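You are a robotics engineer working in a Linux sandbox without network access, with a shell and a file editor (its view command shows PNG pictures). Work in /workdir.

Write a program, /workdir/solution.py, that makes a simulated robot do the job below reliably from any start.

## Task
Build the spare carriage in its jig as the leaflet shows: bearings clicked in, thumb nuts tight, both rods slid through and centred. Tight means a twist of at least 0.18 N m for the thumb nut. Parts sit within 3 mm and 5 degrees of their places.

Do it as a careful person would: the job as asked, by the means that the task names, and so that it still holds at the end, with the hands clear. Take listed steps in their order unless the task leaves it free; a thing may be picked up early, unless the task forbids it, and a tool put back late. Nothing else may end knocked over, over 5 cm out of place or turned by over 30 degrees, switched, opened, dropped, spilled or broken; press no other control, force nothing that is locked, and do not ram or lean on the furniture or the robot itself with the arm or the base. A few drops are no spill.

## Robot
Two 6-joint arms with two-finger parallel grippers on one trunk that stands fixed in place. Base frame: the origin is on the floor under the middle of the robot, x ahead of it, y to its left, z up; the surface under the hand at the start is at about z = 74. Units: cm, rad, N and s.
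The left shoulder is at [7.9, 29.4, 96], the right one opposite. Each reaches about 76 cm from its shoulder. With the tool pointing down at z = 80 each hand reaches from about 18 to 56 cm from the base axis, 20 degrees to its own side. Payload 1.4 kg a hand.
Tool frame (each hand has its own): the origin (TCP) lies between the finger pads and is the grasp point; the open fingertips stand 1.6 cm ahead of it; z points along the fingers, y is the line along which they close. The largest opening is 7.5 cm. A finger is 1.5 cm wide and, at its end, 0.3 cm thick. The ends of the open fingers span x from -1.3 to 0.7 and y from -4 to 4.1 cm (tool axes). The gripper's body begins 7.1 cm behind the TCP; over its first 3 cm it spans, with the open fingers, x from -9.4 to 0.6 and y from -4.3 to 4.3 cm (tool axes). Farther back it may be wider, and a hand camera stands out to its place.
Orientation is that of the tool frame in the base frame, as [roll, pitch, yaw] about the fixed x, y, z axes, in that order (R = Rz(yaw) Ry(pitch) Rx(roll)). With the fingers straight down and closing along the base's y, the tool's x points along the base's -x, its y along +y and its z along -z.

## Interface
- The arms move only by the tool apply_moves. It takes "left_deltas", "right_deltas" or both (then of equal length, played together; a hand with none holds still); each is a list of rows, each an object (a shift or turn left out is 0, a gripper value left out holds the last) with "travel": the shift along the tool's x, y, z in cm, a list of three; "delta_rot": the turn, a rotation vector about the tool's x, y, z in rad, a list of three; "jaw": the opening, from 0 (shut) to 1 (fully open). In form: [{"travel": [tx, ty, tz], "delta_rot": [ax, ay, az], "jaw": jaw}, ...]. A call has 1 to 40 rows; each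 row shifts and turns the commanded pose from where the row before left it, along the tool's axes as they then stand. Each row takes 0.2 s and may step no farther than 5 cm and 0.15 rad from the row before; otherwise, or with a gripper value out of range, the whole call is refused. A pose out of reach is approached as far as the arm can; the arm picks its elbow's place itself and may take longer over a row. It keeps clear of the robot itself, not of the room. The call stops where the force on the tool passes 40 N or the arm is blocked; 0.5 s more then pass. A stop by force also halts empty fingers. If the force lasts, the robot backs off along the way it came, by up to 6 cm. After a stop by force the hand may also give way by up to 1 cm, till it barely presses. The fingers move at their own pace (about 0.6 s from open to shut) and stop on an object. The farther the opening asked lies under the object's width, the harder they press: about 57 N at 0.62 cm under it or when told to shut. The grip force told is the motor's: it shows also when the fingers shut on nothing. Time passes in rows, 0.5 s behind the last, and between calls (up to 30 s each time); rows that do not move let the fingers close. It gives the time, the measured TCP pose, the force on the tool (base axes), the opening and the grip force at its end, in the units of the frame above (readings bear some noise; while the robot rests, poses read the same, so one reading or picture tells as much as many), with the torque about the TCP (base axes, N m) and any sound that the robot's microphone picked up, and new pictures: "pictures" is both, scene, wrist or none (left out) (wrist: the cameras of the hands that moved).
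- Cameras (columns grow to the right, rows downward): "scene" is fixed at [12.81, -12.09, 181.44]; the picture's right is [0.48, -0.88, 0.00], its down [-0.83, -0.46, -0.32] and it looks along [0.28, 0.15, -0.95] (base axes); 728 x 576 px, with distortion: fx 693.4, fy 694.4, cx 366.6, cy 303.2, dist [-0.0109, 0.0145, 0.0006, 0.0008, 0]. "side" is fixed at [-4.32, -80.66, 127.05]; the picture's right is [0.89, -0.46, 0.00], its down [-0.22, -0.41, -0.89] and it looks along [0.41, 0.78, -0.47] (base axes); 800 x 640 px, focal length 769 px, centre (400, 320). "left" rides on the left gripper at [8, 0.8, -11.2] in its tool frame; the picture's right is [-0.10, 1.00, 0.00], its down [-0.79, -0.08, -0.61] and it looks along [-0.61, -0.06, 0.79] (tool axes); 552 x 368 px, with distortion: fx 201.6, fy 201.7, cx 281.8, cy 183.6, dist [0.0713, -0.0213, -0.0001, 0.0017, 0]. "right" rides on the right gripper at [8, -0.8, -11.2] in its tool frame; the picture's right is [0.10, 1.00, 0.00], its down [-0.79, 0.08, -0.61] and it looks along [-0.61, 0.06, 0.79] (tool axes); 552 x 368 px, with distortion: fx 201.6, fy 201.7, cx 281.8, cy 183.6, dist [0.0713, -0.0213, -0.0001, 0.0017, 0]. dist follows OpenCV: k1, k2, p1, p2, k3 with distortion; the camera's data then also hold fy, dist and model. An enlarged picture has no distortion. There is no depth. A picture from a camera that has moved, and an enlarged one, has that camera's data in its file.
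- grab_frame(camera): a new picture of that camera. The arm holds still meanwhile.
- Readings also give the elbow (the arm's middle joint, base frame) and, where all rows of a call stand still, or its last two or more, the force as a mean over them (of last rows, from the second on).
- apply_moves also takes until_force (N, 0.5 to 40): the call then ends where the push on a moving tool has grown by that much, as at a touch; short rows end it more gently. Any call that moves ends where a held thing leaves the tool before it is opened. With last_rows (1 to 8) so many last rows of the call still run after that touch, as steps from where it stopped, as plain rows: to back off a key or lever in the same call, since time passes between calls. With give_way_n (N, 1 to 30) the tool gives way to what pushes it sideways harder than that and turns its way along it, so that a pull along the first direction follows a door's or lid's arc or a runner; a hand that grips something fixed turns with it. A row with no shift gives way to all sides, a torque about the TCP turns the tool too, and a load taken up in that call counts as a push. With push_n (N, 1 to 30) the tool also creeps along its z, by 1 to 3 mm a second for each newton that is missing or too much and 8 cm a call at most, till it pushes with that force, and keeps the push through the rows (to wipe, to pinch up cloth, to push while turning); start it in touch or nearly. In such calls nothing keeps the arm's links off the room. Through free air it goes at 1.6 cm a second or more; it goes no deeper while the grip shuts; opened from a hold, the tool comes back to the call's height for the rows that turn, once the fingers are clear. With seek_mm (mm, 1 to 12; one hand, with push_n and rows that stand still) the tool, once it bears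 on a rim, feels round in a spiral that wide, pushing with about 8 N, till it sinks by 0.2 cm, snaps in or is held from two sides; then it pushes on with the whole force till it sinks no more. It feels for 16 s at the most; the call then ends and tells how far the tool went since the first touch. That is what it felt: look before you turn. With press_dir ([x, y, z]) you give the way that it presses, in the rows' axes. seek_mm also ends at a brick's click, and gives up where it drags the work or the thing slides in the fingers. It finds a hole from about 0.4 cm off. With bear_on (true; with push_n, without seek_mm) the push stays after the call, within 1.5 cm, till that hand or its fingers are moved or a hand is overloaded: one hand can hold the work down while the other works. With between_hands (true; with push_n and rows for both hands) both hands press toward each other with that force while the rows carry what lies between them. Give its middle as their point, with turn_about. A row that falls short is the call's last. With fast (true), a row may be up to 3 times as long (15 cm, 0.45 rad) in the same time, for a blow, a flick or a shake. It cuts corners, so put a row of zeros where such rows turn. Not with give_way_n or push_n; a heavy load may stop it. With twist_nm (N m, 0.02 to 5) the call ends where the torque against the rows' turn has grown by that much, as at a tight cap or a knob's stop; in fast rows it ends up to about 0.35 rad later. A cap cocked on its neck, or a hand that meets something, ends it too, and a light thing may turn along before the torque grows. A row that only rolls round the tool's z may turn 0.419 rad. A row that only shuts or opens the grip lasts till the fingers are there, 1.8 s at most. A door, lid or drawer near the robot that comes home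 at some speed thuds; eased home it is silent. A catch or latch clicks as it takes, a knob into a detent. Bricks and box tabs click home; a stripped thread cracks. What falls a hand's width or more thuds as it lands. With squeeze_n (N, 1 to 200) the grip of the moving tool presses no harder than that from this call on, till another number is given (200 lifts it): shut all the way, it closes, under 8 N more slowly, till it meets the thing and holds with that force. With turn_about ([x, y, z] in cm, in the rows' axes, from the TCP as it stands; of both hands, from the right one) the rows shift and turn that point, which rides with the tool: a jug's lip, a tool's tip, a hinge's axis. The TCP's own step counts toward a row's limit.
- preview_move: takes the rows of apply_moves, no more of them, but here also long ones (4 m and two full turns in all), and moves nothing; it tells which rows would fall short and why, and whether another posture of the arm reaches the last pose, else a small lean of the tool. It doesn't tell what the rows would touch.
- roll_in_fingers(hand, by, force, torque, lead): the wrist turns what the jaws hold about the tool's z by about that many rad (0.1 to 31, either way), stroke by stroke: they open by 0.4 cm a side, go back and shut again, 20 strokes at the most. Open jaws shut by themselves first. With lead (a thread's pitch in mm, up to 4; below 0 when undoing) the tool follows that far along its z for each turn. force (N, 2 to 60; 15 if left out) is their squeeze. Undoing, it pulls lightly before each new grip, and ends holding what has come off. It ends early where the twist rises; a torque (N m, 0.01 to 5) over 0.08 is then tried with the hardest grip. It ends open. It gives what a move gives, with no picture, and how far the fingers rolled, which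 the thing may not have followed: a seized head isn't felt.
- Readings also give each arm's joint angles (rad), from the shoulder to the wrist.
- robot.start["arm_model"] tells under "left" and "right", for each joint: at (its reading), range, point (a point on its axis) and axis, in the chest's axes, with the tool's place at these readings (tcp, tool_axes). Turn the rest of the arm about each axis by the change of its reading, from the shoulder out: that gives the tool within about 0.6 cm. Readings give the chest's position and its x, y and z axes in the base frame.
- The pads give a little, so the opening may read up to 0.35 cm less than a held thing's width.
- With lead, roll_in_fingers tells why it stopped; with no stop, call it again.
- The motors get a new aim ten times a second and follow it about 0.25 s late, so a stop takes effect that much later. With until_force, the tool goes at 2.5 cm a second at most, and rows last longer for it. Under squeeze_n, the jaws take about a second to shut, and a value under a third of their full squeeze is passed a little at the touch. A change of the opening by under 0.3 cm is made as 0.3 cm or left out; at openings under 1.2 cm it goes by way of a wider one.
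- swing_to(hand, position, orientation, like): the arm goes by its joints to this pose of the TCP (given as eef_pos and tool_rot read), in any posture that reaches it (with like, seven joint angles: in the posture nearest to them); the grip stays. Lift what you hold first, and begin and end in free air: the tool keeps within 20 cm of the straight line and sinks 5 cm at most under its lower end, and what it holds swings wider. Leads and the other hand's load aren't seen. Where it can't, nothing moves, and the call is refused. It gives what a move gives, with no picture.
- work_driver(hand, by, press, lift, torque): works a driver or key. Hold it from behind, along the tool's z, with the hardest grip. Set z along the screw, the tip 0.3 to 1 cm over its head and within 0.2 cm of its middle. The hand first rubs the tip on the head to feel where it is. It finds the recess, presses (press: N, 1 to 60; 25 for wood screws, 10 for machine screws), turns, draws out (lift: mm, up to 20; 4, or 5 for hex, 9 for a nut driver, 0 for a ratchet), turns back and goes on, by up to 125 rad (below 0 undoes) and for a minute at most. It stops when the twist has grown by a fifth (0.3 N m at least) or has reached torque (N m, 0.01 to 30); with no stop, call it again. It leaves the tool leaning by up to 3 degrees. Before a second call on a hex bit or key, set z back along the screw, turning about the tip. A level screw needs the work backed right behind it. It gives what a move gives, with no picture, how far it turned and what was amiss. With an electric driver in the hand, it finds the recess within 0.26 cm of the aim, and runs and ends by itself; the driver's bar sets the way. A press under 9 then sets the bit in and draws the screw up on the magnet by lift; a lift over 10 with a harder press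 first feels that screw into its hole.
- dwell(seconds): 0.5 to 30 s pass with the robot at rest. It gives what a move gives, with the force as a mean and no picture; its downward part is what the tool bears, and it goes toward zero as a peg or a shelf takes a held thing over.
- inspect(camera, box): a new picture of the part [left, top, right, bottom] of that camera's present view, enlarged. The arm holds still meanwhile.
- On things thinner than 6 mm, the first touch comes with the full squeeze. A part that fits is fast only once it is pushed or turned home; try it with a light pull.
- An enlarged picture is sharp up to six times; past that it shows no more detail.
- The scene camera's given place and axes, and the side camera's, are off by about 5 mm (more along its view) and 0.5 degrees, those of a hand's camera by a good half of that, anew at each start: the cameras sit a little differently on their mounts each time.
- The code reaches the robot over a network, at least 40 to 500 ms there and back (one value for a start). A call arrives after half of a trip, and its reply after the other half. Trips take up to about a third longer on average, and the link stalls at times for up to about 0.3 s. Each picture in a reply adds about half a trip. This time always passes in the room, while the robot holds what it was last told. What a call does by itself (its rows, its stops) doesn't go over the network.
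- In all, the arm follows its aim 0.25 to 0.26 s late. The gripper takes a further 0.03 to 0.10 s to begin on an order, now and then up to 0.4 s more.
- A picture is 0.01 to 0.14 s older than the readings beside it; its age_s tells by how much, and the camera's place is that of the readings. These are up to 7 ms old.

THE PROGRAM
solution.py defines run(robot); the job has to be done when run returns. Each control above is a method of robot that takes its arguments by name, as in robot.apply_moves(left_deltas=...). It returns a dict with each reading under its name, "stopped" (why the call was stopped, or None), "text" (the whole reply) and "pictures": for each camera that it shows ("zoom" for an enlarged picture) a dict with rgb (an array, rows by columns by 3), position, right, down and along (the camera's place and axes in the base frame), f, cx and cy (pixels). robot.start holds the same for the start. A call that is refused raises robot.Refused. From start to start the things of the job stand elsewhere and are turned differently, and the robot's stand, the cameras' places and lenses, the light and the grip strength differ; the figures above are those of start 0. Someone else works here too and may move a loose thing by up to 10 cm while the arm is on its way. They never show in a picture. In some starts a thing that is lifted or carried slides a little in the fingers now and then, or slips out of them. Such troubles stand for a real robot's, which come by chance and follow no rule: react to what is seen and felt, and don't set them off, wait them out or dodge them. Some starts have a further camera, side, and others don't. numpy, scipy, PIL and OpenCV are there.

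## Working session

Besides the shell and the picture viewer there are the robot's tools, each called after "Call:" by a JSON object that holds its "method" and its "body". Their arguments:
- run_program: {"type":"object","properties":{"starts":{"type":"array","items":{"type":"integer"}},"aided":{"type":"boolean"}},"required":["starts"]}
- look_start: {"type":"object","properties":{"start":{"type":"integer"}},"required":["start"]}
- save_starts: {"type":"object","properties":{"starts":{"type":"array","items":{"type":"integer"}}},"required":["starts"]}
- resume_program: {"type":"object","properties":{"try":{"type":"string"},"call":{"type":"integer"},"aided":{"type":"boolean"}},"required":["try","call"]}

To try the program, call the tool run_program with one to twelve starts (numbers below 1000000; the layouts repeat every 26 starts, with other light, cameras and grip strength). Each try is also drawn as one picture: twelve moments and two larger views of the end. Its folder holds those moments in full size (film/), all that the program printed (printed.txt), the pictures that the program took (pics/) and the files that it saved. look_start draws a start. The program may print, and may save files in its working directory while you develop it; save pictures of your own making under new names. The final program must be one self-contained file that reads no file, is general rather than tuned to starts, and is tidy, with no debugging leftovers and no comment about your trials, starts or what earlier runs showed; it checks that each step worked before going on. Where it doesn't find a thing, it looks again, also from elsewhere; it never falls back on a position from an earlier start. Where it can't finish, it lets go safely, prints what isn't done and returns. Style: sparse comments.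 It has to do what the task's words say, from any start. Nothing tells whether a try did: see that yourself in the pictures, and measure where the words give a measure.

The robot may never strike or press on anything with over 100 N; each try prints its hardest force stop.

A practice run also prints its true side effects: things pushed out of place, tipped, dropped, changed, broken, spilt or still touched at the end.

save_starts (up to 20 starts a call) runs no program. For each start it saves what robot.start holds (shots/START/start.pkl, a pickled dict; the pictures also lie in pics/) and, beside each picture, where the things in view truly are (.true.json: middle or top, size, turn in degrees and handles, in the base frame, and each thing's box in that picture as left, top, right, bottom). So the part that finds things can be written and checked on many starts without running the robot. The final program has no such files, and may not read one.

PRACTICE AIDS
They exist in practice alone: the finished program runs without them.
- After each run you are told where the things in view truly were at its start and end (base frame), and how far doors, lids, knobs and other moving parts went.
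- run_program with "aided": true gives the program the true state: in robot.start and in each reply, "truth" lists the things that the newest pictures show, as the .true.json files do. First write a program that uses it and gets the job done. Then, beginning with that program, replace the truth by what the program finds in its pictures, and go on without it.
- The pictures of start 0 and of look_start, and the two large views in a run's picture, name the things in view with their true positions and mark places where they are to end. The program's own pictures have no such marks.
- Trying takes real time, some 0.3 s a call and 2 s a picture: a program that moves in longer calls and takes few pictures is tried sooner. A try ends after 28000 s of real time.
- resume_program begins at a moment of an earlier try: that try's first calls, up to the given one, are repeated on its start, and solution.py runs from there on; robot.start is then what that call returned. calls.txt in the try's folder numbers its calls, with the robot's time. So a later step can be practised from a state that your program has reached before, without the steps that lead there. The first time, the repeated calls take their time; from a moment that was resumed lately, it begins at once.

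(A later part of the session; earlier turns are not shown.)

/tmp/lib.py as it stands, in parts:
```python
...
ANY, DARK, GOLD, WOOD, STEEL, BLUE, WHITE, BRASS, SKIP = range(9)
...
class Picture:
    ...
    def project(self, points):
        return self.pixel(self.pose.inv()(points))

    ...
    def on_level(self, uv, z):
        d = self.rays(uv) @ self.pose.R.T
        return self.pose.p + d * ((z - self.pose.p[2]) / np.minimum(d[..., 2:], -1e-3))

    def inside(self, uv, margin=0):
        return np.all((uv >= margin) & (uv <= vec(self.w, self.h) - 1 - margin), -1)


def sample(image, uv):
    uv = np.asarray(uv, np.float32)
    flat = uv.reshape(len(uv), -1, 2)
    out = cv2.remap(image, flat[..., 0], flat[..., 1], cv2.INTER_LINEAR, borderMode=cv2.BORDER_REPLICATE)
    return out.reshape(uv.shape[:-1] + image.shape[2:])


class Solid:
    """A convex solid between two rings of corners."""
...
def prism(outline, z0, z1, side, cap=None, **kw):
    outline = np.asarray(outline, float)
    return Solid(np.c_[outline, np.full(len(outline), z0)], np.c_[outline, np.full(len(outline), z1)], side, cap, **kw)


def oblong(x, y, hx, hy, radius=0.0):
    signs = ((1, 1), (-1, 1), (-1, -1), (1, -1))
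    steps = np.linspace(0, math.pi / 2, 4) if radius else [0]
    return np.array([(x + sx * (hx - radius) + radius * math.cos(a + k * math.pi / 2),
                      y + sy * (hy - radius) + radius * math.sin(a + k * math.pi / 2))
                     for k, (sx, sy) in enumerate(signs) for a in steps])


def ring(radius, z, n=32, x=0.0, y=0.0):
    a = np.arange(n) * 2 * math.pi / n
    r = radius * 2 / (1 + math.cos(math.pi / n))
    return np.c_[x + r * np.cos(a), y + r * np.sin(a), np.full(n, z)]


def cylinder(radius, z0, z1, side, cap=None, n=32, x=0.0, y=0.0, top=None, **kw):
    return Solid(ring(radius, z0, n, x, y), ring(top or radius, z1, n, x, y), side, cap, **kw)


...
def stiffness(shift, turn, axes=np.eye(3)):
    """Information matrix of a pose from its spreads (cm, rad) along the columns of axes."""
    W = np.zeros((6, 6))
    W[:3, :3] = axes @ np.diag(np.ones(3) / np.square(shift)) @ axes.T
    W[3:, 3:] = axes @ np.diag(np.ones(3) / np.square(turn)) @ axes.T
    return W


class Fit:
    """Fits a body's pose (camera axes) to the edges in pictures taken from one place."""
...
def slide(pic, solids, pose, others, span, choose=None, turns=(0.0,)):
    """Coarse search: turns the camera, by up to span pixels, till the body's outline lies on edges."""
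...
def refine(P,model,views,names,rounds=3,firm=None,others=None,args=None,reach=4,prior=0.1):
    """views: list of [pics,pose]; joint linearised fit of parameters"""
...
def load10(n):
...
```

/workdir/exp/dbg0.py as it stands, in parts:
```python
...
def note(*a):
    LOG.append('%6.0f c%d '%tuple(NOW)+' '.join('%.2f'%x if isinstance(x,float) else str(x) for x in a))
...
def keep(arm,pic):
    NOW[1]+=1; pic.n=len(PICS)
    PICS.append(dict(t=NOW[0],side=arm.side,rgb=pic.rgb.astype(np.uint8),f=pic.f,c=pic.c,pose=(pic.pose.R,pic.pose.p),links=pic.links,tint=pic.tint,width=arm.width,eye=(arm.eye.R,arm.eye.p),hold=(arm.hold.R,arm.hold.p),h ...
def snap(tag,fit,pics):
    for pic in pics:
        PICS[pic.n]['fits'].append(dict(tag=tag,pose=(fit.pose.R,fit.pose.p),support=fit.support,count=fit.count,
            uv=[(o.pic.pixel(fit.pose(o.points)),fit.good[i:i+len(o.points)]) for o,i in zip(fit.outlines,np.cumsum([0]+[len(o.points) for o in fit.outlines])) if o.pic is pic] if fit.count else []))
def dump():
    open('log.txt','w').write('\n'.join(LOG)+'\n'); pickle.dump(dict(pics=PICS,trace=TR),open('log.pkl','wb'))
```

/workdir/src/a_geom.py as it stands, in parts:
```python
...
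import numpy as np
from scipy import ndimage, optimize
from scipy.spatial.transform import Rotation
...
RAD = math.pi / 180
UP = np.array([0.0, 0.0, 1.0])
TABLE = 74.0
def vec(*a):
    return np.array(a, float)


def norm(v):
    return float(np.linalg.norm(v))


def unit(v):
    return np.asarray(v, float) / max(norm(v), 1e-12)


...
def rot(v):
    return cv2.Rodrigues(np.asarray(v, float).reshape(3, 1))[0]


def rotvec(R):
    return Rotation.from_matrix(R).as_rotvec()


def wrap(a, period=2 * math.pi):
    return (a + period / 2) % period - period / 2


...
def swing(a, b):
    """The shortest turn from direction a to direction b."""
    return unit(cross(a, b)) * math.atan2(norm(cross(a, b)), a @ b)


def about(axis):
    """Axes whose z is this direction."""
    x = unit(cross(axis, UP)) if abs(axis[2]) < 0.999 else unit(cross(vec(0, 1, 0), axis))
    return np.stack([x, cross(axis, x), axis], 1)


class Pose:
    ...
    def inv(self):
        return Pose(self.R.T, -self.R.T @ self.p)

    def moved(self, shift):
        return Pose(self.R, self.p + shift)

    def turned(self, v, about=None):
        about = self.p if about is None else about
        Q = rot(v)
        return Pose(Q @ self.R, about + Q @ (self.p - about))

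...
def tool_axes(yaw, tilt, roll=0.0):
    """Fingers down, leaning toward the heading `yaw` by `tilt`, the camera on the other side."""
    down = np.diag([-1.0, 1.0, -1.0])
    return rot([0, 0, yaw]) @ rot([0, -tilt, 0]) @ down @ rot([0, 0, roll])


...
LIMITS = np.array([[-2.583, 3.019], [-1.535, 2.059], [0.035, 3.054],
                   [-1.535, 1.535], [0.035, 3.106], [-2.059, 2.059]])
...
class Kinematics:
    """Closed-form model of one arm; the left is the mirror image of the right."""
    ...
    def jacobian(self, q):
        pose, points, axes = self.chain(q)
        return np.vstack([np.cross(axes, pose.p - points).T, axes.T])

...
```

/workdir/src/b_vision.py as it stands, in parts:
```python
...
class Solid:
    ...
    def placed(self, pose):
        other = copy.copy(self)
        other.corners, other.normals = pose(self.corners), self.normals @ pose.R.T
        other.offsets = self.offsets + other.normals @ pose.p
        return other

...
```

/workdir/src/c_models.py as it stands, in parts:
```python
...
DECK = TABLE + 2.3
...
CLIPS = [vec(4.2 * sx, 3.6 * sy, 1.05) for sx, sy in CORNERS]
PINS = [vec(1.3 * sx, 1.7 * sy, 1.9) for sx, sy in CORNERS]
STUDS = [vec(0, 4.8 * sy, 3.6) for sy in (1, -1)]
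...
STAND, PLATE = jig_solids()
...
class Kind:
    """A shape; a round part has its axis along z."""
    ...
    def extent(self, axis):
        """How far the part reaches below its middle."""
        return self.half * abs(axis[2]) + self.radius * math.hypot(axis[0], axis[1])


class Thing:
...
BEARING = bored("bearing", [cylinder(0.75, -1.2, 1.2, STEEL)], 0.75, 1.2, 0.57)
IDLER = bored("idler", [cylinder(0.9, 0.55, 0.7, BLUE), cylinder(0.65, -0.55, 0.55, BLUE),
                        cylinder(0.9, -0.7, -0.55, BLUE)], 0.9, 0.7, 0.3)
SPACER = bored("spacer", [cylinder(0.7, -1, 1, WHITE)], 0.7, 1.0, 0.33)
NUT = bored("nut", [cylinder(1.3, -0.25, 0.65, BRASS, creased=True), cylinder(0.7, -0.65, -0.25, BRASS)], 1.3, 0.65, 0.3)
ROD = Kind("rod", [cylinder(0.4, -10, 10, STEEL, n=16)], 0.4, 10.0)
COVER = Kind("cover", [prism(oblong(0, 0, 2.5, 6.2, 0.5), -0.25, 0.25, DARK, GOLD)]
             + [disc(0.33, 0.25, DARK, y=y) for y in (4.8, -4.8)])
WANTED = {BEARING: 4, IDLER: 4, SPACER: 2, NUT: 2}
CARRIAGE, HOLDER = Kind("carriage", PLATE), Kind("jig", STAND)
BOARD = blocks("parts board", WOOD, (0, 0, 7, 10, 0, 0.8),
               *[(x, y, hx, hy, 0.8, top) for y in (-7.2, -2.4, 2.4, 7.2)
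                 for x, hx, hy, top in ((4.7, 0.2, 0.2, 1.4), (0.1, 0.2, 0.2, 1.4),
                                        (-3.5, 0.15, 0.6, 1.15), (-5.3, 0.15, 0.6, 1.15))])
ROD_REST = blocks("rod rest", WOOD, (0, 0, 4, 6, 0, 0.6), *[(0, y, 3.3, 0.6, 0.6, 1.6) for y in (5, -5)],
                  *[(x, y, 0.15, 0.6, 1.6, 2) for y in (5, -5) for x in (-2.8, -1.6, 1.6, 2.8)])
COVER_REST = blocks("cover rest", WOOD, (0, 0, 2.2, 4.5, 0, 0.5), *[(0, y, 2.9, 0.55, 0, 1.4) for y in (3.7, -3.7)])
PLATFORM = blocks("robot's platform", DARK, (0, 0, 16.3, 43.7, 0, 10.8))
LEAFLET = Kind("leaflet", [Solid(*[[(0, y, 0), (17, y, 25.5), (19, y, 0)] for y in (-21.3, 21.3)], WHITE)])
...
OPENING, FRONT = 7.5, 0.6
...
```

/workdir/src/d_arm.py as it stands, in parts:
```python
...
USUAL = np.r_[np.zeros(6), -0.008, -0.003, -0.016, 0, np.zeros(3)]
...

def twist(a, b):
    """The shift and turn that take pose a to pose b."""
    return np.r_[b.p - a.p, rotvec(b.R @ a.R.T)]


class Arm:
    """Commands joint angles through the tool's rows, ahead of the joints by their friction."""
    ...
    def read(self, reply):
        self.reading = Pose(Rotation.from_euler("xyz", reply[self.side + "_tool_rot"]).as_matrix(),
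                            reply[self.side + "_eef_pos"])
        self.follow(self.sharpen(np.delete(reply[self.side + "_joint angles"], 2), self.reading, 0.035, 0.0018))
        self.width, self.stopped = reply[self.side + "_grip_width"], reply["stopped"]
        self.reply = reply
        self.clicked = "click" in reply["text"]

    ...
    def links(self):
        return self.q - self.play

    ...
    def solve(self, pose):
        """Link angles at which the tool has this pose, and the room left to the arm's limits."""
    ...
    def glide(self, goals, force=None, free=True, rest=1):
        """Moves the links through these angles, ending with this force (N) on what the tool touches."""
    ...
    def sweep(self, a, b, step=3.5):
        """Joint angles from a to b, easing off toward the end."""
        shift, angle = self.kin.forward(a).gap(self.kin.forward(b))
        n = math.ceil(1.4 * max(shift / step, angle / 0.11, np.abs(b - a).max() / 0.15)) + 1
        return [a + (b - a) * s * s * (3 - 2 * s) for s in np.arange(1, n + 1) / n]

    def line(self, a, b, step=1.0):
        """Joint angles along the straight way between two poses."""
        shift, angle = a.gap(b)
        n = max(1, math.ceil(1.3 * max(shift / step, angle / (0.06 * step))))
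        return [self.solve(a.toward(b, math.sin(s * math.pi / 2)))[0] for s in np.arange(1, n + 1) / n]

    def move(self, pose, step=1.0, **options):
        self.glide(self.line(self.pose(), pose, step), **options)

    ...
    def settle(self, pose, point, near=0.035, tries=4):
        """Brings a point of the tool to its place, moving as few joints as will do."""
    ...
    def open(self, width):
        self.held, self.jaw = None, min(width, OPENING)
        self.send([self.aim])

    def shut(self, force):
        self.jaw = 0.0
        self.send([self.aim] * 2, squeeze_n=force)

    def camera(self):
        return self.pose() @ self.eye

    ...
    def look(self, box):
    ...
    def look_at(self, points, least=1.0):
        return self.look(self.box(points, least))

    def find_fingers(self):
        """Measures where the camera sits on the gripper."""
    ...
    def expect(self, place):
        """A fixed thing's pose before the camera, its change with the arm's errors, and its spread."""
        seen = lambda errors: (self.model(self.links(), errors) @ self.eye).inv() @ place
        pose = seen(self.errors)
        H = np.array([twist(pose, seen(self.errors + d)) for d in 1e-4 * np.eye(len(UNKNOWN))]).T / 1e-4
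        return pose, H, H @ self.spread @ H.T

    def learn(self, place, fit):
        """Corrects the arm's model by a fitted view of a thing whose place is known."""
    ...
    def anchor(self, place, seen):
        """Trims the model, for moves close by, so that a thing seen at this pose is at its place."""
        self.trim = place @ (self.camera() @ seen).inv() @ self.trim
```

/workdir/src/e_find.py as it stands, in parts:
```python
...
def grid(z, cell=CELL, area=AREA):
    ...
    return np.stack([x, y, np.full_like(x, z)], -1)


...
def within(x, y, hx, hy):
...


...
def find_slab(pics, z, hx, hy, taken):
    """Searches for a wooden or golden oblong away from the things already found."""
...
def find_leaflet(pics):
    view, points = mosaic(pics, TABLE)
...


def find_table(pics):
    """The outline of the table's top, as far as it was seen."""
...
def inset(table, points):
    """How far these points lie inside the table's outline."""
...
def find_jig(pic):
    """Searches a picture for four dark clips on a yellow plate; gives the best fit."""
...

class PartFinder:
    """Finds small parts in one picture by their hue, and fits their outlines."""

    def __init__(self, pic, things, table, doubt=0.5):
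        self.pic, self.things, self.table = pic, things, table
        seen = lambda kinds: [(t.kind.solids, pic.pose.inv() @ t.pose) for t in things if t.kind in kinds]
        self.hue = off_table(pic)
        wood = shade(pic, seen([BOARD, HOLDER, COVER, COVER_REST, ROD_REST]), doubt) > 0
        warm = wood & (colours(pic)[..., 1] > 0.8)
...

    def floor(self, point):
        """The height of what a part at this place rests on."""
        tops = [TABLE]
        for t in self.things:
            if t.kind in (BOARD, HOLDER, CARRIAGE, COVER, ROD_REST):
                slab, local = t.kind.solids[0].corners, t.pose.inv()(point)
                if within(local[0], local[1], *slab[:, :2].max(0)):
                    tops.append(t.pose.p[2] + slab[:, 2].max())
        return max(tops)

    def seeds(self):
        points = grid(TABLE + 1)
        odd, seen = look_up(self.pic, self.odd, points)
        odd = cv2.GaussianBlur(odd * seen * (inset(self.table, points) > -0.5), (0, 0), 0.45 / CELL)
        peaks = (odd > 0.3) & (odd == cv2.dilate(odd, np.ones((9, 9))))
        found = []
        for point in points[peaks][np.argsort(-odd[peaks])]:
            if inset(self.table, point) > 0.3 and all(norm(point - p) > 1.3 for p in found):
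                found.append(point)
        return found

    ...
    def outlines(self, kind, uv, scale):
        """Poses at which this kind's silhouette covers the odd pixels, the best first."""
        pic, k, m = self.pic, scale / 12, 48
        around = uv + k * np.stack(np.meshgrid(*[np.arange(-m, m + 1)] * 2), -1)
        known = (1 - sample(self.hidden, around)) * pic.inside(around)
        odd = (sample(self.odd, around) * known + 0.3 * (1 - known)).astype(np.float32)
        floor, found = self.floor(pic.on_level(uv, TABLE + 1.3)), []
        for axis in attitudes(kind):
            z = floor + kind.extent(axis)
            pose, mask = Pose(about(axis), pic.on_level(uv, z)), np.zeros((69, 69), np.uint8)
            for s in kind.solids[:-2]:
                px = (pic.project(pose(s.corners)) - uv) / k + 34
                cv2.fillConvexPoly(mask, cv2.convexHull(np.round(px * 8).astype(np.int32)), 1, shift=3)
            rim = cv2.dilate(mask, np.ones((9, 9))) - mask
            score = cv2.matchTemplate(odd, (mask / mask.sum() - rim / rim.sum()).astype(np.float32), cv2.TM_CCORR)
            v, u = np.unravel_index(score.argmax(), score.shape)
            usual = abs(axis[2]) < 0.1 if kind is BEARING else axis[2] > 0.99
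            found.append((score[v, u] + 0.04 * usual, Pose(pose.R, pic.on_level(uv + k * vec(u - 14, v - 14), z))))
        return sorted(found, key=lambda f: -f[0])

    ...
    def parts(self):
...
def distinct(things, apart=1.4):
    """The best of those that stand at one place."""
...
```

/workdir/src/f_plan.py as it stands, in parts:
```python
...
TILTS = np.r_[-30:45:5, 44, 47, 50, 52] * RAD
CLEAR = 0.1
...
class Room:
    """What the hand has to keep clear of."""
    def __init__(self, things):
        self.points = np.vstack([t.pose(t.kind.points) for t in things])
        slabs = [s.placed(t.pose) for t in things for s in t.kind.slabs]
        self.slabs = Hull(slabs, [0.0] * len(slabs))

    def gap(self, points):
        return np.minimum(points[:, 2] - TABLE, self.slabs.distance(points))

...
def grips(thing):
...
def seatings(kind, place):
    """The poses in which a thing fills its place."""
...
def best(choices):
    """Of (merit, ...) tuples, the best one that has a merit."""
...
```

```bash
cd /workdir; cat > src/g_bench.py <<'E'


# ---------------------------------------------------------------- moving about and looking

TILES = ([20, 0, 296, 184], [256, 0, 532, 184])
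# Poses to look from, for the left arm and mirrored for the right: x, y, z, heading, tilt.
VIEWS = [(30, 35, 100, 0, 0), (30, 12, 100, -15, 0), (52, 22, 102, -5, 20)]
MORE_VIEWS = [(40, 42, 100, 15, 10), (42, 4, 98, -30, 15), (24, 24, 97, -10, -5), (55, 36, 102, 8, 25)]
JIG_VIEWS = [(44, 10, 98, 0, 10), (44, -4, 98, -15, 20), (36, 18, 99, 0, 0), (52, 16, 100, 0, 20)]
PARKED = (26, 48, 98, 35, 5)


def footprint(centre, radius, height=1.0):
    return np.vstack([ring(radius, z, 12) for z in (-height, height)]) + centre


class Bench:
    """The two arms, and what is known of the things on the table."""

    def __init__(self, robot):
        self.arms = self.right, self.left = Arm(robot, "right"), Arm(robot, "left")
        self.things = [Thing(PLATFORM, Pose(p=TABLE * UP))]
        self.jig = self.table = self.busy = None

    def room(self, *without):
        return Room([t for t in self.things if t not in without])

    def loose(self, *kinds):
        return [t for t in self.things if t.kind in kinds and not t.mounted]

    def raised(self, arm, q, height):
        J = arm.kin.jacobian(q)
        out = unit((arm.pose(q).p - arm.kin.base) * (1, 1, 0))
        step = np.linalg.solve(np.array([out @ J[:3, 1:3], J[2, 1:3]]) + [[0, -6], [0, 0]], [-0.3 * height, height])
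        return np.clip(q + np.r_[0, step, 0, 0, 0], LIMITS[:, 0] + 0.04, LIMITS[:, 1] - 0.04)

    def travel(self, arm, pose, jaw=None):
        """Goes to a pose in free air, rising on the way as far as is needed to clear things."""
        if self.busy not in (None, arm):
            self.park(self.busy)
        self.busy = arm
        if norm(pose.p - arm.pose().p) > 12:
            arm.trim = Pose()
        room, start, goal = self.room(arm.held), arm.links(), arm.solve(pose)[0]
        width = max(arm.width, jaw or 0)

        def clearance(q):
            tool = arm.pose(q)
            load = room.distance((tool @ arm.hold)(arm.held.kind.points)) if arm.held else 9
            return min(room.clearance(arm, tool, width), load)

        enough, routes = min(2.0, 0.8 * clearance(start), 0.8 * clearance(goal)), []
        for height in (0, 3, 6, 10, 15):
            stops = [start, self.raised(arm, start, height), self.raised(arm, goal, height), goal] if height else [start, goal]
            least = min(clearance(q) for a, b in zip(stops, stops[1:]) for q in arm.sweep(a, b, 1.5))
            routes.append((least, [q for a, b in zip(stops, stops[1:]) for q in arm.sweep(a, b)]))
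            if least >= enough:
                break
        if jaw is not None:
            arm.jaw = min(jaw, OPENING)
        note('travel', arm.side, pose.p, 'rise', height, 'least', float(best(routes)[0]))  #DBG
        arm.glide(best(routes)[1], rest=2)

    def visit(self, arm, view, jaw=None):
        x, y, z, heading, tilt = view
        pose = Pose(tool_axes(arm.sign * heading * RAD, tilt * RAD), [x, arm.sign * y, z])
        while arm.solve(pose)[1] < 0.2 and pose.p[2] > 92:
            pose = pose.moved(-UP)
        self.travel(arm, pose, jaw)

    def park(self, arm):
        self.busy = arm
        self.visit(arm, PARKED)
        self.busy = None

    def rise(self, arm, height, step=1.5):
        here = arm.pose()
        while height > 1 and arm.solve(here.moved(height * UP))[1] < 0.03:
            height -= 1
        arm.move(here.moved(height * UP), step, free=False)

    def assembly(self):
        """The carriage as far as it is built."""
        return PLATE + [s.placed(self.jig.inv() @ t.pose) for t in self.things if t.mounted for s in t.kind.solids]

    def occluders(self, arm, pic):
        return [pic.hand] + ([(arm.held.kind.solids, arm.eye.inv() @ arm.hold)] if arm.held else [])

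    def sight(self, arm, pics=None):
        """Fits the jig in a picture, and corrects the arm's model by it."""
        pics = pics or [arm.look_at(self.jig(footprint(-UP, 11)))]
        pose, _, spread = arm.expect(self.jig)
        doubt, solids, others = math.sqrt(max(np.linalg.eigvalsh(spread[:2, :2]))), STAND + self.assembly(), self.occluders(arm, pics[0])
        span = int(np.clip(pics[0].f / max(pose.p[2], 5) * (2.5 * doubt + 0.6), 12, 120))
        start = slide(pics[0], solids, pose, others, span, turns=np.arange(-2, 3) * 0.035 if doubt > 1 else (0.0,))
        firm = np.linalg.inv(4 * spread + np.linalg.inv(stiffness(0.5, 0.015)))
        fit = Fit(pics, solids, start, firm, others, prior=pose, reaches=(10, 7, 4, 2.5))
        note('sight', arm.side, 'doubt', doubt, 'sup', fit.support, fit.count, twist(pose, fit.pose) * [1, 1, 1, 57, 57, 57]); snap('sight', fit, pics)  #DBG
        if fit.support < 0.6 or fit.count < 100:
            return False
        arm.learn(self.jig, fit)
        arm.anchor(self.jig, fit.pose)
        return True

    def locate_jig(self):
        arm = self.right
        for view in JIG_VIEWS:
            self.visit(arm, view, 0.0)
            pic = arm.look([115, 0, 437, 215])
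            fit = find_jig(pic)
            note('jig', fit.support, fit.count); snap('jig', fit, [pic])  #DBG
            if fit.support > 0.62 and fit.count > 150:
                seen = pic.pose @ fit.pose
                self.jig = Pose(rot(wrap(math.atan2(seen.R[1, 0], seen.R[0, 0]), math.pi) * UP), vec(*seen.p[:2], DECK))
                if seen.R[:, 0] @ self.jig.R[:, 0] < 0:
                    fit.pose = fit.pose @ Pose(rot(math.pi * UP))
                arm.learn(self.jig, fit)
                self.things += [Thing(HOLDER, self.jig), Thing(CARRIAGE, self.jig)]
                return
        raise Stuck("the jig was not found")

    def calibrate(self, arm):
        """Looks at the jig from several sides, to learn how the arm's readings err."""
        out = unit((self.jig.p - arm.kin.base) * (1, 1, 0))
        seen = 0
        for turn, tilt, height, aside in ((0, 15, 18, 0), (35, 20, 13, 0), (-35, 30, 9, 0), (0, 45, 8, 0),
                                          (-20, 10, 12, 14), (20, 25, 16, 6), (0, 30, 14, -4), (-15, 20, 18, 4)):
            pose = Pose(tool_axes(math.atan2(out[1], out[0]) + arm.sign * turn * RAD, tilt * RAD),
                        self.jig.p + height * UP - 0.6 * height * math.tan(tilt * RAD) * out + vec(-1, arm.sign * aside, 0))
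            for _ in range(10):
                if arm.solve(pose)[1] > 0.5:
                    self.travel(arm, pose)
                    seen += self.sight(arm)
                    break
                pose = pose.moved(-2 * out)
            if seen == 5:
                return
        if seen < 3:
            raise Stuck("the " + arm.side + " hand's camera did not find the jig")

    def scan(self, arm, views):
        pics = []
        for view in views:
            self.visit(arm, view, 0.0)
            pics += [arm.look(tile) for tile in TILES]
        return pics

    def survey(self):
        for arm in self.arms:
            if not arm.find_fingers():
                self.visit(arm, VIEWS[0])
                arm.find_fingers()
        self.park(self.left)
        self.locate_jig()
        pics = []
        for arm in self.arms:
            self.calibrate(arm)
            pics += self.scan(arm, VIEWS[::-1])
        if not self.find_fixtures(pics):
            pics += self.scan(self.left, MORE_VIEWS) + self.scan(self.right, MORE_VIEWS)
            if not self.find_fixtures(pics):
                raise Stuck("the cover or the rods were not found")
        self.list_parts(pics)

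    def find_fixtures(self, pics):
        self.table = find_table(pics)
        found = [Thing(HOLDER, self.jig)]
        for kind, z, hx, hy in ((BOARD, 0.8, 7, 10), (COVER_REST, 1.9, 2.5, 6.2), (ROD_REST, 0.8, 4, 6)):
            merit, pose = find_slab(pics, TABLE + z, hx, hy, found)
            found.append(Thing(kind, pose.moved(-z * UP), merit))
        merit, pose = find_leaflet(pics)
        found.append(Thing(LEAFLET, pose, merit))
        _, board, cover_rest, rod_rest, leaflet = found
        note('fixtures', [(t.kind.name, round(float(t.merit), 2), t.pose.p[:2]) for t in found])  #DBG
        if min(cover_rest.merit, rod_rest.merit) < 0.65:
            return False
        self.things += [t for t in found[1:] if t.merit > 0.5] + [Thing(COVER, cover_rest.pose.moved(1.65 * UP), 2)]
        self.things += [Thing(ROD, rod_rest.pose @ Pose(about(vec(0, 1, 0)), [x, 0, 2]), 2) for x in (2.2, -2.2)]
        return True

    def list_parts(self, pics):
        found = distinct([t for pic in pics for t in PartFinder(pic, self.things, self.table, 0.8).parts()])
        self.things = [t for t in self.things if t not in self.loose(*WANTED)] + found
        for t in found: note('part', t.kind.name, t.pose.p, t.pose.R[:, 2], float(t.merit))  #DBG

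    def refit(self, pic, thing, shift=0.4):
        """Corrects the place of a flat thing that stands on the table or on its rest."""
        firm = stiffness(vec(shift, shift, 0.15), vec(0.004, 0.004, 0.03), pic.pose.R.T)
        pose, scale = pic.pose.inv() @ thing.pose, pic.f / norm(thing.pose.p - pic.pose.p)
        fit = Fit([pic], thing.kind.solids, pose, firm, [pic.hand], reaches=(0.7 * scale, 0.3 * scale, 5, 2.5))
        note('refit', thing.kind.name, fit.support, fit.count, (pic.pose @ fit.pose).p - thing.pose.p); snap('refit', fit, [pic])  #DBG
        if fit.support > 0.5 and fit.count > 40:
            seen = pic.pose @ fit.pose
            thing.pose = Pose(rot(rotvec(seen.R)[2] * UP), vec(*seen.p[:2], thing.pose.p[2]))

    def look_around(self, arm, centre, radius):
        """Brings the parts near a place up to date; gives those that were seen."""
        pic = arm.look_at(footprint(centre, radius))
        if norm(centre - self.jig.p) < 14:
            self.sight(arm, [pic])
            pic.pose = arm.camera()
        for thing in self.loose(BOARD, COVER):
            if np.linalg.norm(thing.pose(thing.kind.points) - centre, axis=1).min() < 5:
                self.refit(pic, thing)
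        finder = PartFinder(pic, self.things, self.table)
        found = [t for t in finder.parts() if norm(t.pose.p - centre) < 2 * radius]
        for thing in self.loose(*WANTED):
            if finder.shows(thing.pose.p) and norm(thing.pose.p - centre) < radius or any(
                    norm(thing.pose.p - t.pose.p) < 1.6 for t in found):
                self.things.remove(thing)
        self.things += found
        for t in found: note('  seen', t.kind.name, t.pose.p, t.pose.R[:, 2], np.round(t.info, 2)); snap('seen', t.fit, [pic])  #DBG
        return found

    def measure(self, arm, part):
        """Fits a loose part in a close picture; its size tells how high the hand is."""
        pic = arm.look_at(footprint(part.pose.p, 2.0))
        solids, pose, others = part.kind.solids, pic.pose.inv() @ part.pose, [pic.hand]
        scale = pic.f / pose.p[2]
        fits = [Fit([pic], solids, start, stiffness(0.4, 0.12), others, reaches=(0.2 * scale, 0.08 * scale, 3, 2.5))
                for start in (pose, slide(pic, solids, pose, others, int(0.8 * scale)))]
        fit = max(fits, key=lambda f: f.support)
        seen = pic.pose @ fit.pose
        axis = seen.R[:, 2]
        if abs(axis[2]) > 0.997 or abs(axis[2]) < 0.06:
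            resting = unit(axis * ((0, 0, 1) if abs(axis[2]) > 0.5 else (1, 1, 0)))
            seen, axis = seen.turned(swing(axis, resting)), resting
        lift = floor_at(self.things, seen.p) + part.kind.extent(axis) - seen.p[2]
        note('measure', part.kind.name, fit.support, fit.count, seen.p - part.pose.p, (pic.pose @ fit.pose).R[:, 2], 'lift', float(lift)); snap('measure', fit, [pic])  #DBG
        if fit.support < 0.5 or fit.count < 30:
            return False
        lift *= abs(lift) < 0.55
        arm.trim, part.pose = arm.trim.moved(lift * UP), seen.moved(lift * UP)
        return True

    def measure_held(self, arm, pic=None):
        """Fits the held thing between the fingers."""
        kind, tool = arm.held.kind, arm.eye.inv()
        pic = pic or arm.look_at((arm.pose() @ arm.hold)(kind.points * 1.15))
        firm, scale = stiffness(vec(0.3, 0.05, 0.3), vec(0.03, 0.15, 0.03), tool.R), pic.f / 14
        fits = []
        for x, z, turn in [(0, 0, 0)] + list(itertools.product((0, -0.4, 0.4), (0, 0.4, -0.3), (0, 0.35, -0.35))):
            start = tool @ arm.hold.moved([x, 0, z]).turned([0, turn, 0])
            fits.append(Fit([pic], kind.solids, start, firm, [pic.hand], reaches=(0.15 * scale, 0.06 * scale, 3, 2.5)))
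            if fits[-1].support > 0.72:
                break
        fit = max(fits, key=lambda f: f.support * min(f.count, 60))
        note('held', kind.name, fit.support, fit.count, len(fits), twist(arm.hold, arm.eye @ fit.pose) * [1, 1, 1, 57, 57, 57], 'w', float(arm.width)); snap('held', fit, [pic])  #DBG
        if fit.support > 0.45 and fit.count > 25:
            arm.hold = arm.eye @ fit.pose
        return pic
E
python - <<'E'
s=open('/workdir/src/e_find.py').read()
a=s.index('    def floor(self'); b=s.index('    def seeds(')
s=s[:a]+'''    def shows(self, point):
        uv = self.pic.project(footprint(point, 1.0, 0.5))
        return self.pic.inside(uv).all() and sample(self.hidden, uv).mean() < 0.15

'''+s[b:]
s=s.replace("self.floor(pic.on_level(uv, TABLE + 1.3))","floor_at(self.things, pic.on_level(uv, TABLE + 1.3))")
s=s.replace('''class PartFinder:''','''def floor_at(things, point):
    """The height of what a part at this place rests on."""
    tops = [TABLE]
    for t in things:
        if t.kind in (BOARD, HOLDER, CARRIAGE, COVER, ROD_REST):
            slab, local = t.kind.solids[0].corners, t.pose.inv()(point)
            if within(local[0], local[1], *slab[:, :2].max(0)):
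                tops.append(t.pose.p[2] + slab[:, 2].max())
    return max(tops)


class PartFinder:''')
open('/workdir/src/e_find.py','w').write(s)
s=open('/workdir/src/f_plan.py').read()
s=s.replace('''    def gap(self, points):''','''        self.tree = spatial.cKDTree(self.points)

    def distance(self, points):
        return min(self.gap(points).min(), self.tree.query(points)[0].min())

    def gap(self, points):''').replace("[0.0] * len(slabs))\n\n        self.tree","[0.0] * len(slabs))\n        self.tree")
open('/workdir/src/f_plan.py','w').write(s)
s=open('/workdir/src/a_geom.py').read()
s=s.replace("from scipy import ndimage, optimize","from scipy import ndimage, spatial")
open('/workdir/src/a_geom.py','w').write(s)
s=open('/workdir/src/d_arm.py').read()
s=s.replace('''def twist(a, b):''','''class Stuck(Exception):
    """The job can't be carried on."""


def twist(a, b):''')
open('/workdir/src/d_arm.py','w').write(s)
s=open('/workdir/src/c_models.py').read()
a=s.index('BOARD = blocks'); b=s.index('ROD_REST = ')
s=s[:a]+'''BOARD = Kind("parts board", [prism(oblong(0, 0, 7, 10), 0, 0.8, WOOD)] + [
    solid for y in (-7.2, -2.4, 2.4, 7.2) for peg, ridge in ((4.7, -3.5), (0.1, -5.3))
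    for solid in (cylinder(0.2, 0.8, 1.4, STEEL, n=8, x=peg, y=y), prism(oblong(ridge, y, 0.15, 0.6), 0.8, 1.15, WOOD))])
'''+s[b:]
open('/workdir/src/c_models.py','w').write(s)
E
cat > src/h_job.py <<'E'


# ---------------------------------------------------------------- the job

ALONG = about(vec(0, 1, 0))
# The leaflet's steps, in the carriage's axes.
STEPS = ([(BEARING, Pose(ALONG, clip)) for clip in CLIPS]
         + [(IDLER, Pose(p=[x, y, 1.0])) for x, y, _ in PINS]
         + [(SPACER, Pose(p=[x, y, 1.0])) for x, y, _ in STUDS]
         + [(COVER, Pose(p=[0, 0, 2.25]))]
         + [(NUT, Pose(p=[x, y, 3.15])) for x, y, _ in STUDS]
         + [(ROD, Pose(ALONG, [x, 0, 1.05])) for x in (4.2, -4.2)])
# How far from its seat a part first meets its guide, and how it is held (N).
ENTRY = {BEARING: 0.6, IDLER: 1.6, SPACER: 3.6, COVER: 1.6, NUT: 1.1, ROD: 14.8}
SQUEEZE = {BEARING: 200, IDLER: 25, SPACER: 25, COVER: 40, NUT: 40, ROD: 200}


def stations(kind, seat):
    """The poses through which the hand has to take a part at its seat."""
    if kind is ROD:
        return [seat @ Pose(p=-back * UP) for back in (0, 8, ENTRY[ROD] + 1.5)]
    if kind is NUT:
        return [seat.moved(ENTRY[NUT] * UP).turned(turn * UP) for turn in (0, -0.9)]
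    return [seat.moved((0 if kind is BEARING else 0.3) * UP)]


class Job(Bench):
    def placing(self, arm, room, kind, hold, width, place):
        """The best of the poses in which a thing held so can be brought to its place."""
        choices, back = [], hold.inv()
        for seat in seatings(kind, place):
            if (seat.R @ back.R)[2, 2] < -0.5:
                eases = []
                for station in stations(kind, seat):
                    eases.append(room.ease(arm, station @ back, (width + 0.65, width), 0.04 if kind is BEARING else CLEAR))
                    if eases[-1] is None:
                        break
                else:
                    choices.append((min(eases), seat))
        return best(choices)

    def free_spots(self, room, place):
        """Bare places on the table, handy for the arm that is nearest to the place."""
        base = min((arm.kin.base for arm in self.arms), key=lambda b: norm(b - place.p))
        points = grid(TABLE + 0.8, 1.5, (24, -40, 62, 46)).reshape(-1, 3)
        flat = spatial.cKDTree(room.points[room.points[:, 2] < TABLE + 8, :2])
        free = np.minimum(flat.query(points[:, :2])[0], inset(self.table, points) - 2) * (room.slabs.distance(points - 0.5 * UP) > 0)
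        merit = 0.4 * np.minimum(free, 5) - 0.05 * np.abs(np.linalg.norm((points - base)[:, :2], axis=1) - 46)
        merit -= 0.02 * np.abs(points[:, 1] - 0.3 * base[1])
        spots = []
        for i in np.argsort(-merit):
            if free[i] > 2.6 and len(spots) < 12 and all(norm(points[i] - p) > 5 for _, p in spots):
                spots.append((merit[i], points[i]))
        return spots

    def staging(self, arm, room, kind, hold, width, spots):
        """The best way to set a small part down so that it comes to rest as it is needed."""
        attitudes = []
        for yaw, tilt in itertools.product(np.arange(24) * 15 * RAD, TILTS):
            R = tool_axes(yaw, tilt)
            axis = R @ hold.R[:, 2]
            if kind is BEARING:
                lean, skew = math.asin(min(1, abs(axis[2]))), math.acos(min(1, abs(unit(axis * (1, 1, 0)) @ self.jig.R[:, 1])))
            else:
                lean, skew = math.acos(np.clip(axis[2] if kind is NUT else abs(axis[2]), -1, 1)), 0.0
            fingers = min(R[2] @ (vec(x, 0, 1.49) - hold.p) for x in (FRONT, -0.65))
            drop = max(0.03, 0.15 - fingers - kind.extent(axis))
            if lean < (22 if kind is SPACER else 32) * RAD and skew < 40 * RAD and drop < 0.6:
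                attitudes.append((3 * lean + skew + 2 * drop, R, kind.extent(axis) + drop))
        found = None
        for cost, R, height in sorted(attitudes, key=lambda a: a[0]):
            for merit, spot in spots:
                if found and 1.6 + merit - cost < found[0]:
                    break
                tool = Pose(R, vec(*spot[:2], TABLE + height) - R @ hold.p)
                ease = room.ease(arm, tool, (width + 1.0,))
                if ease is not None and (not found or ease + merit - cost > found[0]):
                    found = ease + merit - cost, tool
        return found

    def choose(self, thing, place, arms, near=None):
        """The best grip: one that serves for the place as well, else one to set the thing down with."""
        room, options = self.room(thing), {}
        for grip in grips(thing):
            for arm in arms:
                ease = room.ease(arm, grip.tool, (grip.span + 0.7, grip.width))
                if ease is not None:
                    merit = ease - grip.cost - (0.8 * near.gap(grip.tool)[1] if near else 0)
                    options[arm, grip.key] = best([(merit, arm, grip), options.get((arm, grip.key), (None,))])
        options = sorted(options.values(), key=lambda o: -o[0])
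        spots = self.free_spots(room, place)
        for direct in (True, False) if thing.kind in WANTED else (True,):
            found = None
            for merit, arm, grip in options:
                if found and merit + (1.3 if direct else 2.8) < found[0]:
                    break
                then = (self.placing(arm, room, thing.kind, grip.hold, grip.width, place) if direct else
                        self.staging(arm, room, thing.kind, grip.hold, grip.width, spots))
                if then and (not found or merit + then[0] > found[0]):
                    found = merit + then[0], arm, grip, direct
            if found:
                return found
        return None

    def opening(self, arm, thing, grip):
        room = self.room(thing)
        return next((grip.span + more for more in (1.8, 1.4, 1.0) if room.clearance(arm, grip.tool, grip.span + more) > 0.25),
                    grip.span + 0.7)

    def pick(self, thing, place):
        """Takes the thing up; gives the arm that holds it, or None after a look that changed the plan."""
        plan = self.choose(thing, place, self.arms)
        if not plan:
            raise Stuck("the " + thing.kind.name + " can't be reached")
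        _, arm, grip, direct = plan
        for _ in range(3):
            note('plan', thing.kind.name, thing.pose.p, arm.side, 'direct', direct, 'merit', float(plan[0]), 'z', grip.tool.R[:, 2], 'y', grip.tool.R[:, 1], grip.key)  #DBG
            hover = next((grip.tool.moved(h * UP) for h in (6, 5) if arm.solve(grip.tool.moved(h * UP))[1] > 0.05), grip.tool.moved(4 * UP))
            self.travel(arm, hover, grip.span + 1.8)
            thing = self.find_again(arm, thing)
            plan = thing and self.choose(thing, place, [arm], grip.tool)
            if not plan:
                return None
            before, (_, arm, grip, direct) = grip, plan
            shift, turn = before.tool.gap(grip.tool)
            if shift < 2.5 and turn < 0.4:
                break
        arm.jaw = self.opening(arm, thing, grip)
        arm.move(grip.tool.moved(3.2 * UP), 1.5)
        arm.move(grip.tool.moved(2.2 * UP))
        before = thing.pose
        if not self.measure(arm, thing):
            self.rise(arm, 4)
            return None
        tool = grip.tool.moved(thing.pose.p - before.p)
        if abs(before.R[2, 2]) < 0.9:
            tool = tool.turned(swing(before.R[:, 2], thing.pose.R[:, 2])[2] * UP, thing.pose.p)
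        arm.move(tool.moved(1.6 * UP))
        arm.settle(tool.moved(1.5 * UP), grip.hold.p, 0.06)
        arm.move(tool.moved(0.1 * UP), 0.5, free=False)
        arm.settle(tool, grip.hold.p, 0.08, 2)
        note('at grip', arm.miss(tool, grip.hold.p))  #DBG
        arm.shut(SQUEEZE[thing.kind])
        note('shut', float(arm.width), 'of', float(grip.width))  #DBG
        if not -0.6 < arm.width - grip.width < 0.15:
            arm.open(grip.span + 1.0)
            self.rise(arm, 5)
            return None
        arm.held, arm.gripped = thing, arm.width
        arm.hold = Pose(grip.hold.R, arm.pose().inv()(thing.pose.p) * (1, 0, 1))
        self.rise(arm, 1.2, 0.5)
        self.rise(arm, 4)
        self.measure_held(arm)
        return arm

    def find_again(self, arm, thing):
        """Looks for the thing at its place and then around it; it may have been moved."""
        for radius in (5, 13):
            found = [t for t in self.look_around(arm, thing.pose.p, radius) if t.kind is thing.kind]
            near = min(found, key=lambda t: norm(t.pose.p - thing.pose.p), default=None)
            if near and (radius > 5 or norm(near.pose.p - thing.pose.p) < 2.5):
                return near
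        if thing in self.things:
            self.things.remove(thing)
        return None

    def let_go(self, arm, more=0.7):
        thing = arm.held
        thing.pose = arm.pose() @ arm.hold
        arm.open(arm.width + more + 0.2)
        return thing

    def set_down(self, arm, place):
        thing, room = arm.held, self.room(arm.held)
        found = self.staging(arm, room, thing.kind, arm.hold, arm.width, self.free_spots(room, place))
        if not found:
            raise Stuck("there is no place to set the " + thing.kind.name + " down")
        tool = found[1]
        note('stage', tool.p, (tool @ arm.hold).R[:, 2])  #DBG
        self.travel(arm, tool.moved(4 * UP))
        arm.move(tool.moved(0.8 * UP))
        self.touch(arm, tool, 0.5)
        self.let_go(arm, 1.0)
        self.rise(arm, 5)
        axis = thing.pose.R[:, 2]
        axis = unit(axis * (1, 1, 0)) if thing.kind is BEARING else UP
        thing.pose = Pose(about(axis), vec(*thing.pose.p[:2], TABLE + thing.kind.extent(axis)))

    def touch(self, arm, tool, beyond):
        """Lowers the tool to a pose, and on by up to so far till it is held up."""
        for depth in np.arange(0, beyond + 0.01, 0.25):
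            arm.move(tool.moved(-depth * UP), 0.4, free=False)
            short = -arm.miss(tool.moved(-depth * UP), arm.hold.p)[2]
            note('touch', float(depth), float(short))  #DBG
            if short > 0.15:
                return

    def fetch(self, kind, place):
        """Ends with a part of this kind in a hand that can bring it to the place."""
        for _ in range(10):
            lacking = sum(k is kind for k, _ in STEPS) - sum(t.kind is kind and t.mounted for t in self.things)
            things = sorted(self.loose(kind), key=lambda t: -t.merit)[:lacking]
            if not things:
                self.search(kind)
                continue
            arm = self.pick(min(things, key=lambda t: norm(t.pose.p - place.p)), place)
            if arm:
                found = self.placing(arm, self.room(arm.held), kind, arm.hold, arm.width + 0.1, place)
                if found:
                    return arm, found[1]
                self.set_down(arm, place)
        raise Stuck("no " + kind.name + " could be fetched")

    def search(self, kind):
        for views in (VIEWS, MORE_VIEWS):
            self.list_parts(self.scan(self.left, views) + self.scan(self.right, views))
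            if self.loose(kind):
                return
        raise Stuck("no " + kind.name + " was found")

    def aligned(self, arm, seat):
        """The tool's pose with the held thing at its seat, turned no more than that needs."""
        held = arm.pose() @ arm.hold
        if arm.held.kind is not COVER:
            axis = held.R[:, 2]
            seat = Pose(rot(swing(axis, seat.R[:, 2] * np.sign(axis @ seat.R[:, 2]))) @ held.R, seat.p)
        return seat @ arm.hold.inv()

    def register(self, arm, seat, wide=None):
        """Measures the held thing and the carriage from where the hand stands."""
        held = arm.pose() @ arm.hold
        close = arm.look_at(np.vstack([held(arm.held.kind.points * 1.15), footprint(seat.p + 0.5 * UP, 1.2)]))
        self.measure_held(arm, close)
        pics = [arm.look_at(self.jig(footprint(0 * UP, 7.5))), close]
        if wide:
            self.sight(arm, pics[:1])
        pose = arm.camera().inv() @ self.jig
        fit = Fit(pics, self.assembly(), pose, stiffness(0.25, 0.006), self.occluders(arm, close) + [(STAND, pose)],
                  reaches=(9, 5, 2.5))
        note('register', fit.support, fit.count, (arm.camera() @ fit.pose)(self.jig.inv()(seat.p)) - seat.p, twist(self.jig, arm.camera() @ fit.pose)[3:] * 57); snap('reg', fit, pics)  #DBG
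        if fit.support > 0.55:
            arm.anchor(self.jig, fit.pose)
        return fit.support > 0.55

    def line_up(self, arm, seat):
        """Brings the held thing just above its guide; gives the tool's pose with the thing seated."""
        entry = ENTRY[arm.held.kind]
        self.travel(arm, seat.moved(4 * UP + entry * UP * (entry < 2) + 2.4 * UP * (entry > 2)) @ arm.hold.inv())
        self.sight(arm)
        tool = self.aligned(arm, seat)
        arm.move(tool.moved((entry + 1.3) * UP), 1.5)
        arm.move(tool.moved((entry + 0.8) * UP))
        for _ in range(3):
            self.register(arm, seat)
            tool = self.aligned(arm, seat)
            miss = arm.miss(tool.moved((entry + 0.8) * UP), arm.hold.p)
            note('line up', miss)  #DBG
            arm.move(tool.moved((entry + 0.5) * UP), 0.5)
            if norm(miss[:2]) < 0.35:
                break
        arm.settle(tool.moved((entry + 0.25) * UP), self.foot(arm))
        note('lined', arm.miss(tool.moved((entry + 0.25) * UP), self.foot(arm)))  #DBG
        return tool

    def foot(self, arm):
        """The held thing's lowest middle point, in the tool's axes."""
        kind = arm.held.kind
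        return arm.hold.p - arm.pose().R[2] * (kind.radius if kind is BEARING else kind.half)

    def height(self, arm, tool):
        return -arm.miss(tool, arm.hold.p)[2]

    def click_in(self, arm, seat):
        tool = self.line_up(arm, seat)
        arm.move(tool.moved(0.1 * UP), 0.3, free=False)
        note('on clip', arm.miss(tool, arm.hold.p))  #DBG
        for force in (6, 12, 18, 24, 30):
            arm.glide([arm.solve(tool)[0]] * 4, -force * UP)
            note('press', force, arm.miss(tool, arm.hold.p), arm.clicked, arm.reply[arm.side + '_ft_force'])  #DBG
            if arm.clicked:
                break
        arm.glide([arm.links()] * 4, free=False)
        note('eased', arm.miss(tool, arm.hold.p))  #DBG

    def slip_on(self, arm, seat):
        tool, entry = self.line_up(arm, seat), ENTRY[arm.held.kind]
        arm.move(tool.moved((entry - 0.5) * UP), 0.25, free=False)
        note('entering', arm.miss(tool.moved((entry - 0.5) * UP), self.foot(arm)))  #DBG
        if self.height(arm, tool) > entry - 0.3:
            arm.glide(arm.line(arm.pose(), tool.moved((entry - 0.6) * UP), 0.25), -4 * UP)
            note('pushed', arm.miss(tool.moved((entry - 0.6) * UP), self.foot(arm)))  #DBG
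        if self.height(arm, tool) > entry - 0.3:
            self.register(arm, seat)  #DBG
            self.rise(arm, 2)
            return False
        arm.move(tool.moved(0.3 * UP), 0.5, free=False)
        note('down', arm.miss(tool.moved(0.3 * UP), self.foot(arm)))  #DBG
        return True

    def seated(self, arm, thing, seat):
        """Looks whether a thing that was let go sits at its seat."""
        pic = arm.look_at(seat(thing.kind.points * 1.3))
        pose = pic.pose.inv() @ seat
        others = [pic.hand, (self.assembly(), pic.pose.inv() @ self.jig)]
        scale = pic.f / pose.p[2]
        fit = Fit([pic], thing.kind.solids, pose, stiffness(vec(0.1, 0.1, 0.3), 0.05, pic.pose.R.T), others,
                  reaches=(0.25 * scale, 0.1 * scale, 3, 2.5))
        note('seated', fit.support, fit.count, twist(seat, pic.pose @ fit.pose) * [1, 1, 1, 57, 57, 57]); snap('seated', fit, [pic])  #DBG
        return True

    def mount(self, kind, place):
        arm, seat = self.fetch(kind, place)
        checkpoint(self, 'held', arm=arm.side, seat=seat)  #DBG
        if kind is BEARING:
            self.click_in(arm, seat)
        else:
            for _ in range(3):
                if self.slip_on(arm, seat):
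                    break
        thing = self.let_go(arm)
        self.rise(arm, 1.5, 0.5)
        self.rise(arm, 3)
        self.seated(arm, thing, seat)
        thing.pose, thing.mounted = seat, True
        self.rise(arm, 2)

    def build(self):
        if not self.jig:
            self.survey()
        for kind, pose in STEPS[:10]:
            place = self.jig @ pose
            if not any(t.mounted and t.kind is kind and norm(t.pose.p - place.p) < 1 for t in self.things):
                checkpoint(self, kind.name)  #DBG
                self.mount(kind, place)
        checkpoint(self, 'end')  #DBG
E
cat >> exp/dbg0.py <<'E'
class Counted:
    def __init__(s,r): s.r=r; s.start=r.start; s.Refused=r.Refused
    def __getattr__(s,n):
        def f(*a,**k):
            NOW[1]+=1; return getattr(s.r,n)(*a,**k)
        return f
def plain(x,job):
    if isinstance(x,Pose): return ('Pose',x.R,x.p)
    if isinstance(x,Thing): return ('Thing',job.things.index(x))
    if isinstance(x,Arm): return ('Arm',x.side)
    if isinstance(x,Solid): return ('Solid',x.__dict__)
    return x
def unplain(x,job):
    if isinstance(x,tuple) and x and isinstance(x[0],str):
        if x[0]=='Pose': return Pose(x[1],x[2])
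        if x[0]=='Thing': return job.things[x[1]]
        if x[0]=='Arm': return getattr(job,x[1])
        if x[0]=='Solid': s=Solid.__new__(Solid); s.__dict__.update(x[1]); return s
    return x
STATES={}
def checkpoint(job,tag,**k):
    note('CHECKPOINT',tag,'call',NOW[1])
    STATES[NOW[1]]=copy.deepcopy(dict(tag=tag,t=NOW[0],extra={a:plain(b,job) for a,b in k.items()},things=[(t.kind.name,t.pose.R,t.pose.p,t.merit,t.mounted) for t in job.things],
        job={a:plain(b,job) for a,b in job.__dict__.items() if a not in('things','arms','left','right')},
        arms=[{a:plain(b,job) for a,b in arm.__dict__.items() if a not in('robot','kin','reply')}|{'base':arm.kin.base} for arm in job.arms]))
    STATES[NOW[1]]['arms']=[a|{'lens':{k:(v if k!='rgb' else np.zeros((368,552,0))) for k,v in a['lens'].items()}} for a in STATES[NOW[1]]['arms']]
    pickle.dump(STATES,open('states.pkl','wb'))
def restore(robot,S):
    job=Job.__new__(Job); K={k.name:k for k in globals().values() if isinstance(k,Kind)}; job.things=[]
    for n,R,p,m,mo in S['things']:
        t=Thing(K[n],Pose(R,p),m); t.mounted=mo; job.things.append(t)
    job.arms=job.right,job.left=Arm.__new__(Arm),Arm.__new__(Arm)
    for arm,d in zip(job.arms,S['arms']):
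        arm.__dict__.update({a:unplain(b,job) for a,b in d.items()}); arm.robot=robot; arm.kin=Kinematics(arm.side,d['base'])
    job.__dict__.update({a:unplain(b,job) for a,b in S['job'].items()})
    return job,{a:unplain(b,job) for a,b in S['extra'].items()}
RESUME=None
def run(robot):
    import traceback
    robot=Counted(robot)
    try:
        if RESUME:
            job,extra=restore(robot,RESUME[1]); NOW[:]=RESUME[1]['t'],RESUME[0]
        else: job,extra=Job(robot),{}
        main(job,extra)
    except Exception:
        note(traceback.format_exc())
    finally: dump()
def main(job,extra): job.build()
E
sed -i 's/NOW\[0\]=r\[.time.\]; NOW\[1\]+=1/NOW[0]=r["time"]/; s/    NOW\[1\]+=1; pic.n/    pic.n/' exp/dbg0.py
cat > mk.sh <<'E'
#!/bin/bash
# mk.sh [run-folder call] [extra.py]
cd /workdir; cat src/*.py exp/dbg0.py tools/refine.py tools/dbg.py tools/load.py > /tmp/lib.py
cat src/*.py exp/dbg0.py > solution.py
if [ -d "$1" ]; then python - "$1" "$2" >> solution.py <<'P'
import sys,pickle,base64,zlib
S=pickle.load(open(sys.argv[1]+'/states.pkl','rb')); c=int(sys.argv[2])
print('import base64,zlib\nRESUME=(%d,pickle.loads(zlib.decompress(base64.b64decode(%r))))'%(c,base64.b64encode(zlib.compress(pickle.dumps(S[c])))))
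P
shift; shift; fi
for f in "$@"; do cat $f >> solution.py; done
E
./mk.sh; cat > /tmp/t.py <<'E'
exec(open('/tmp/lib.py').read())
import sys; sys.path.insert(0,'tools'); exec(open('tools/ev.py').read())
def fake(n):
    jig,pics=load10(n); pics=[p for p in pics if p.tag in('near','far','jig')]
    job=Job.__new__(Job); job.arms=job.right,job.left=Arm.__new__(Arm),Arm.__new__(Arm)
    for a,s,sg in zip(job.arms,('right','left'),(-1,1)):
        a.side,a.sign,a.kin,a.errors,a.trim,a.held=s,sg,Kinematics(s,vec(6,30*sg,96)),USUAL,Pose(),None
    job.things=[Thing(PLATFORM, Pose(p=TABLE * UP)),Thing(HOLDER,jig),Thing(CARRIAGE,jig)]; job.jig=jig
    job.find_fixtures(pics); job.list_parts([p for p in pics if p.side=='left']); return job
for n in map(int,sys.argv[1:]):
    job=fake(n); print(n,job.jig.p)
    for kind,pose in STEPS:
        place=job.jig@pose; ts=sorted(job.loose(kind),key=lambda t:norm(t.pose.p-place.p))
        if not ts: continue
        t0=time.time(); r=job.choose(ts[0],place,job.arms); 
        print(' ',kind.name,ts[0].pose.p,'%.1fs'%(time.time()-t0),r and ('%.2f'%r[0],r[1].side,r[3],r[2].tool.R[:,2],tuple(map(int,r[2].key))))
        ts[0].pose,ts[0].mounted=place,True
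E
python /tmp/t.py 1040 1050
```

```text
Traceback (most recent call last):
  File "/tmp/t.py", line 11, in <module>
    job=fake(n); print(n,job.jig.p)
  File "/tmp/t.py", line 4, in fake
    jig,pics=load10(n); pics=[p for p in pics if p.tag in('near','far','jig')]
             ~~~~~~^^^
  File "<string>", line 1947, in load10
  File "<string>", line 641, in pose
AttributeError: 'Arm' object has no attribute 'trim'
```

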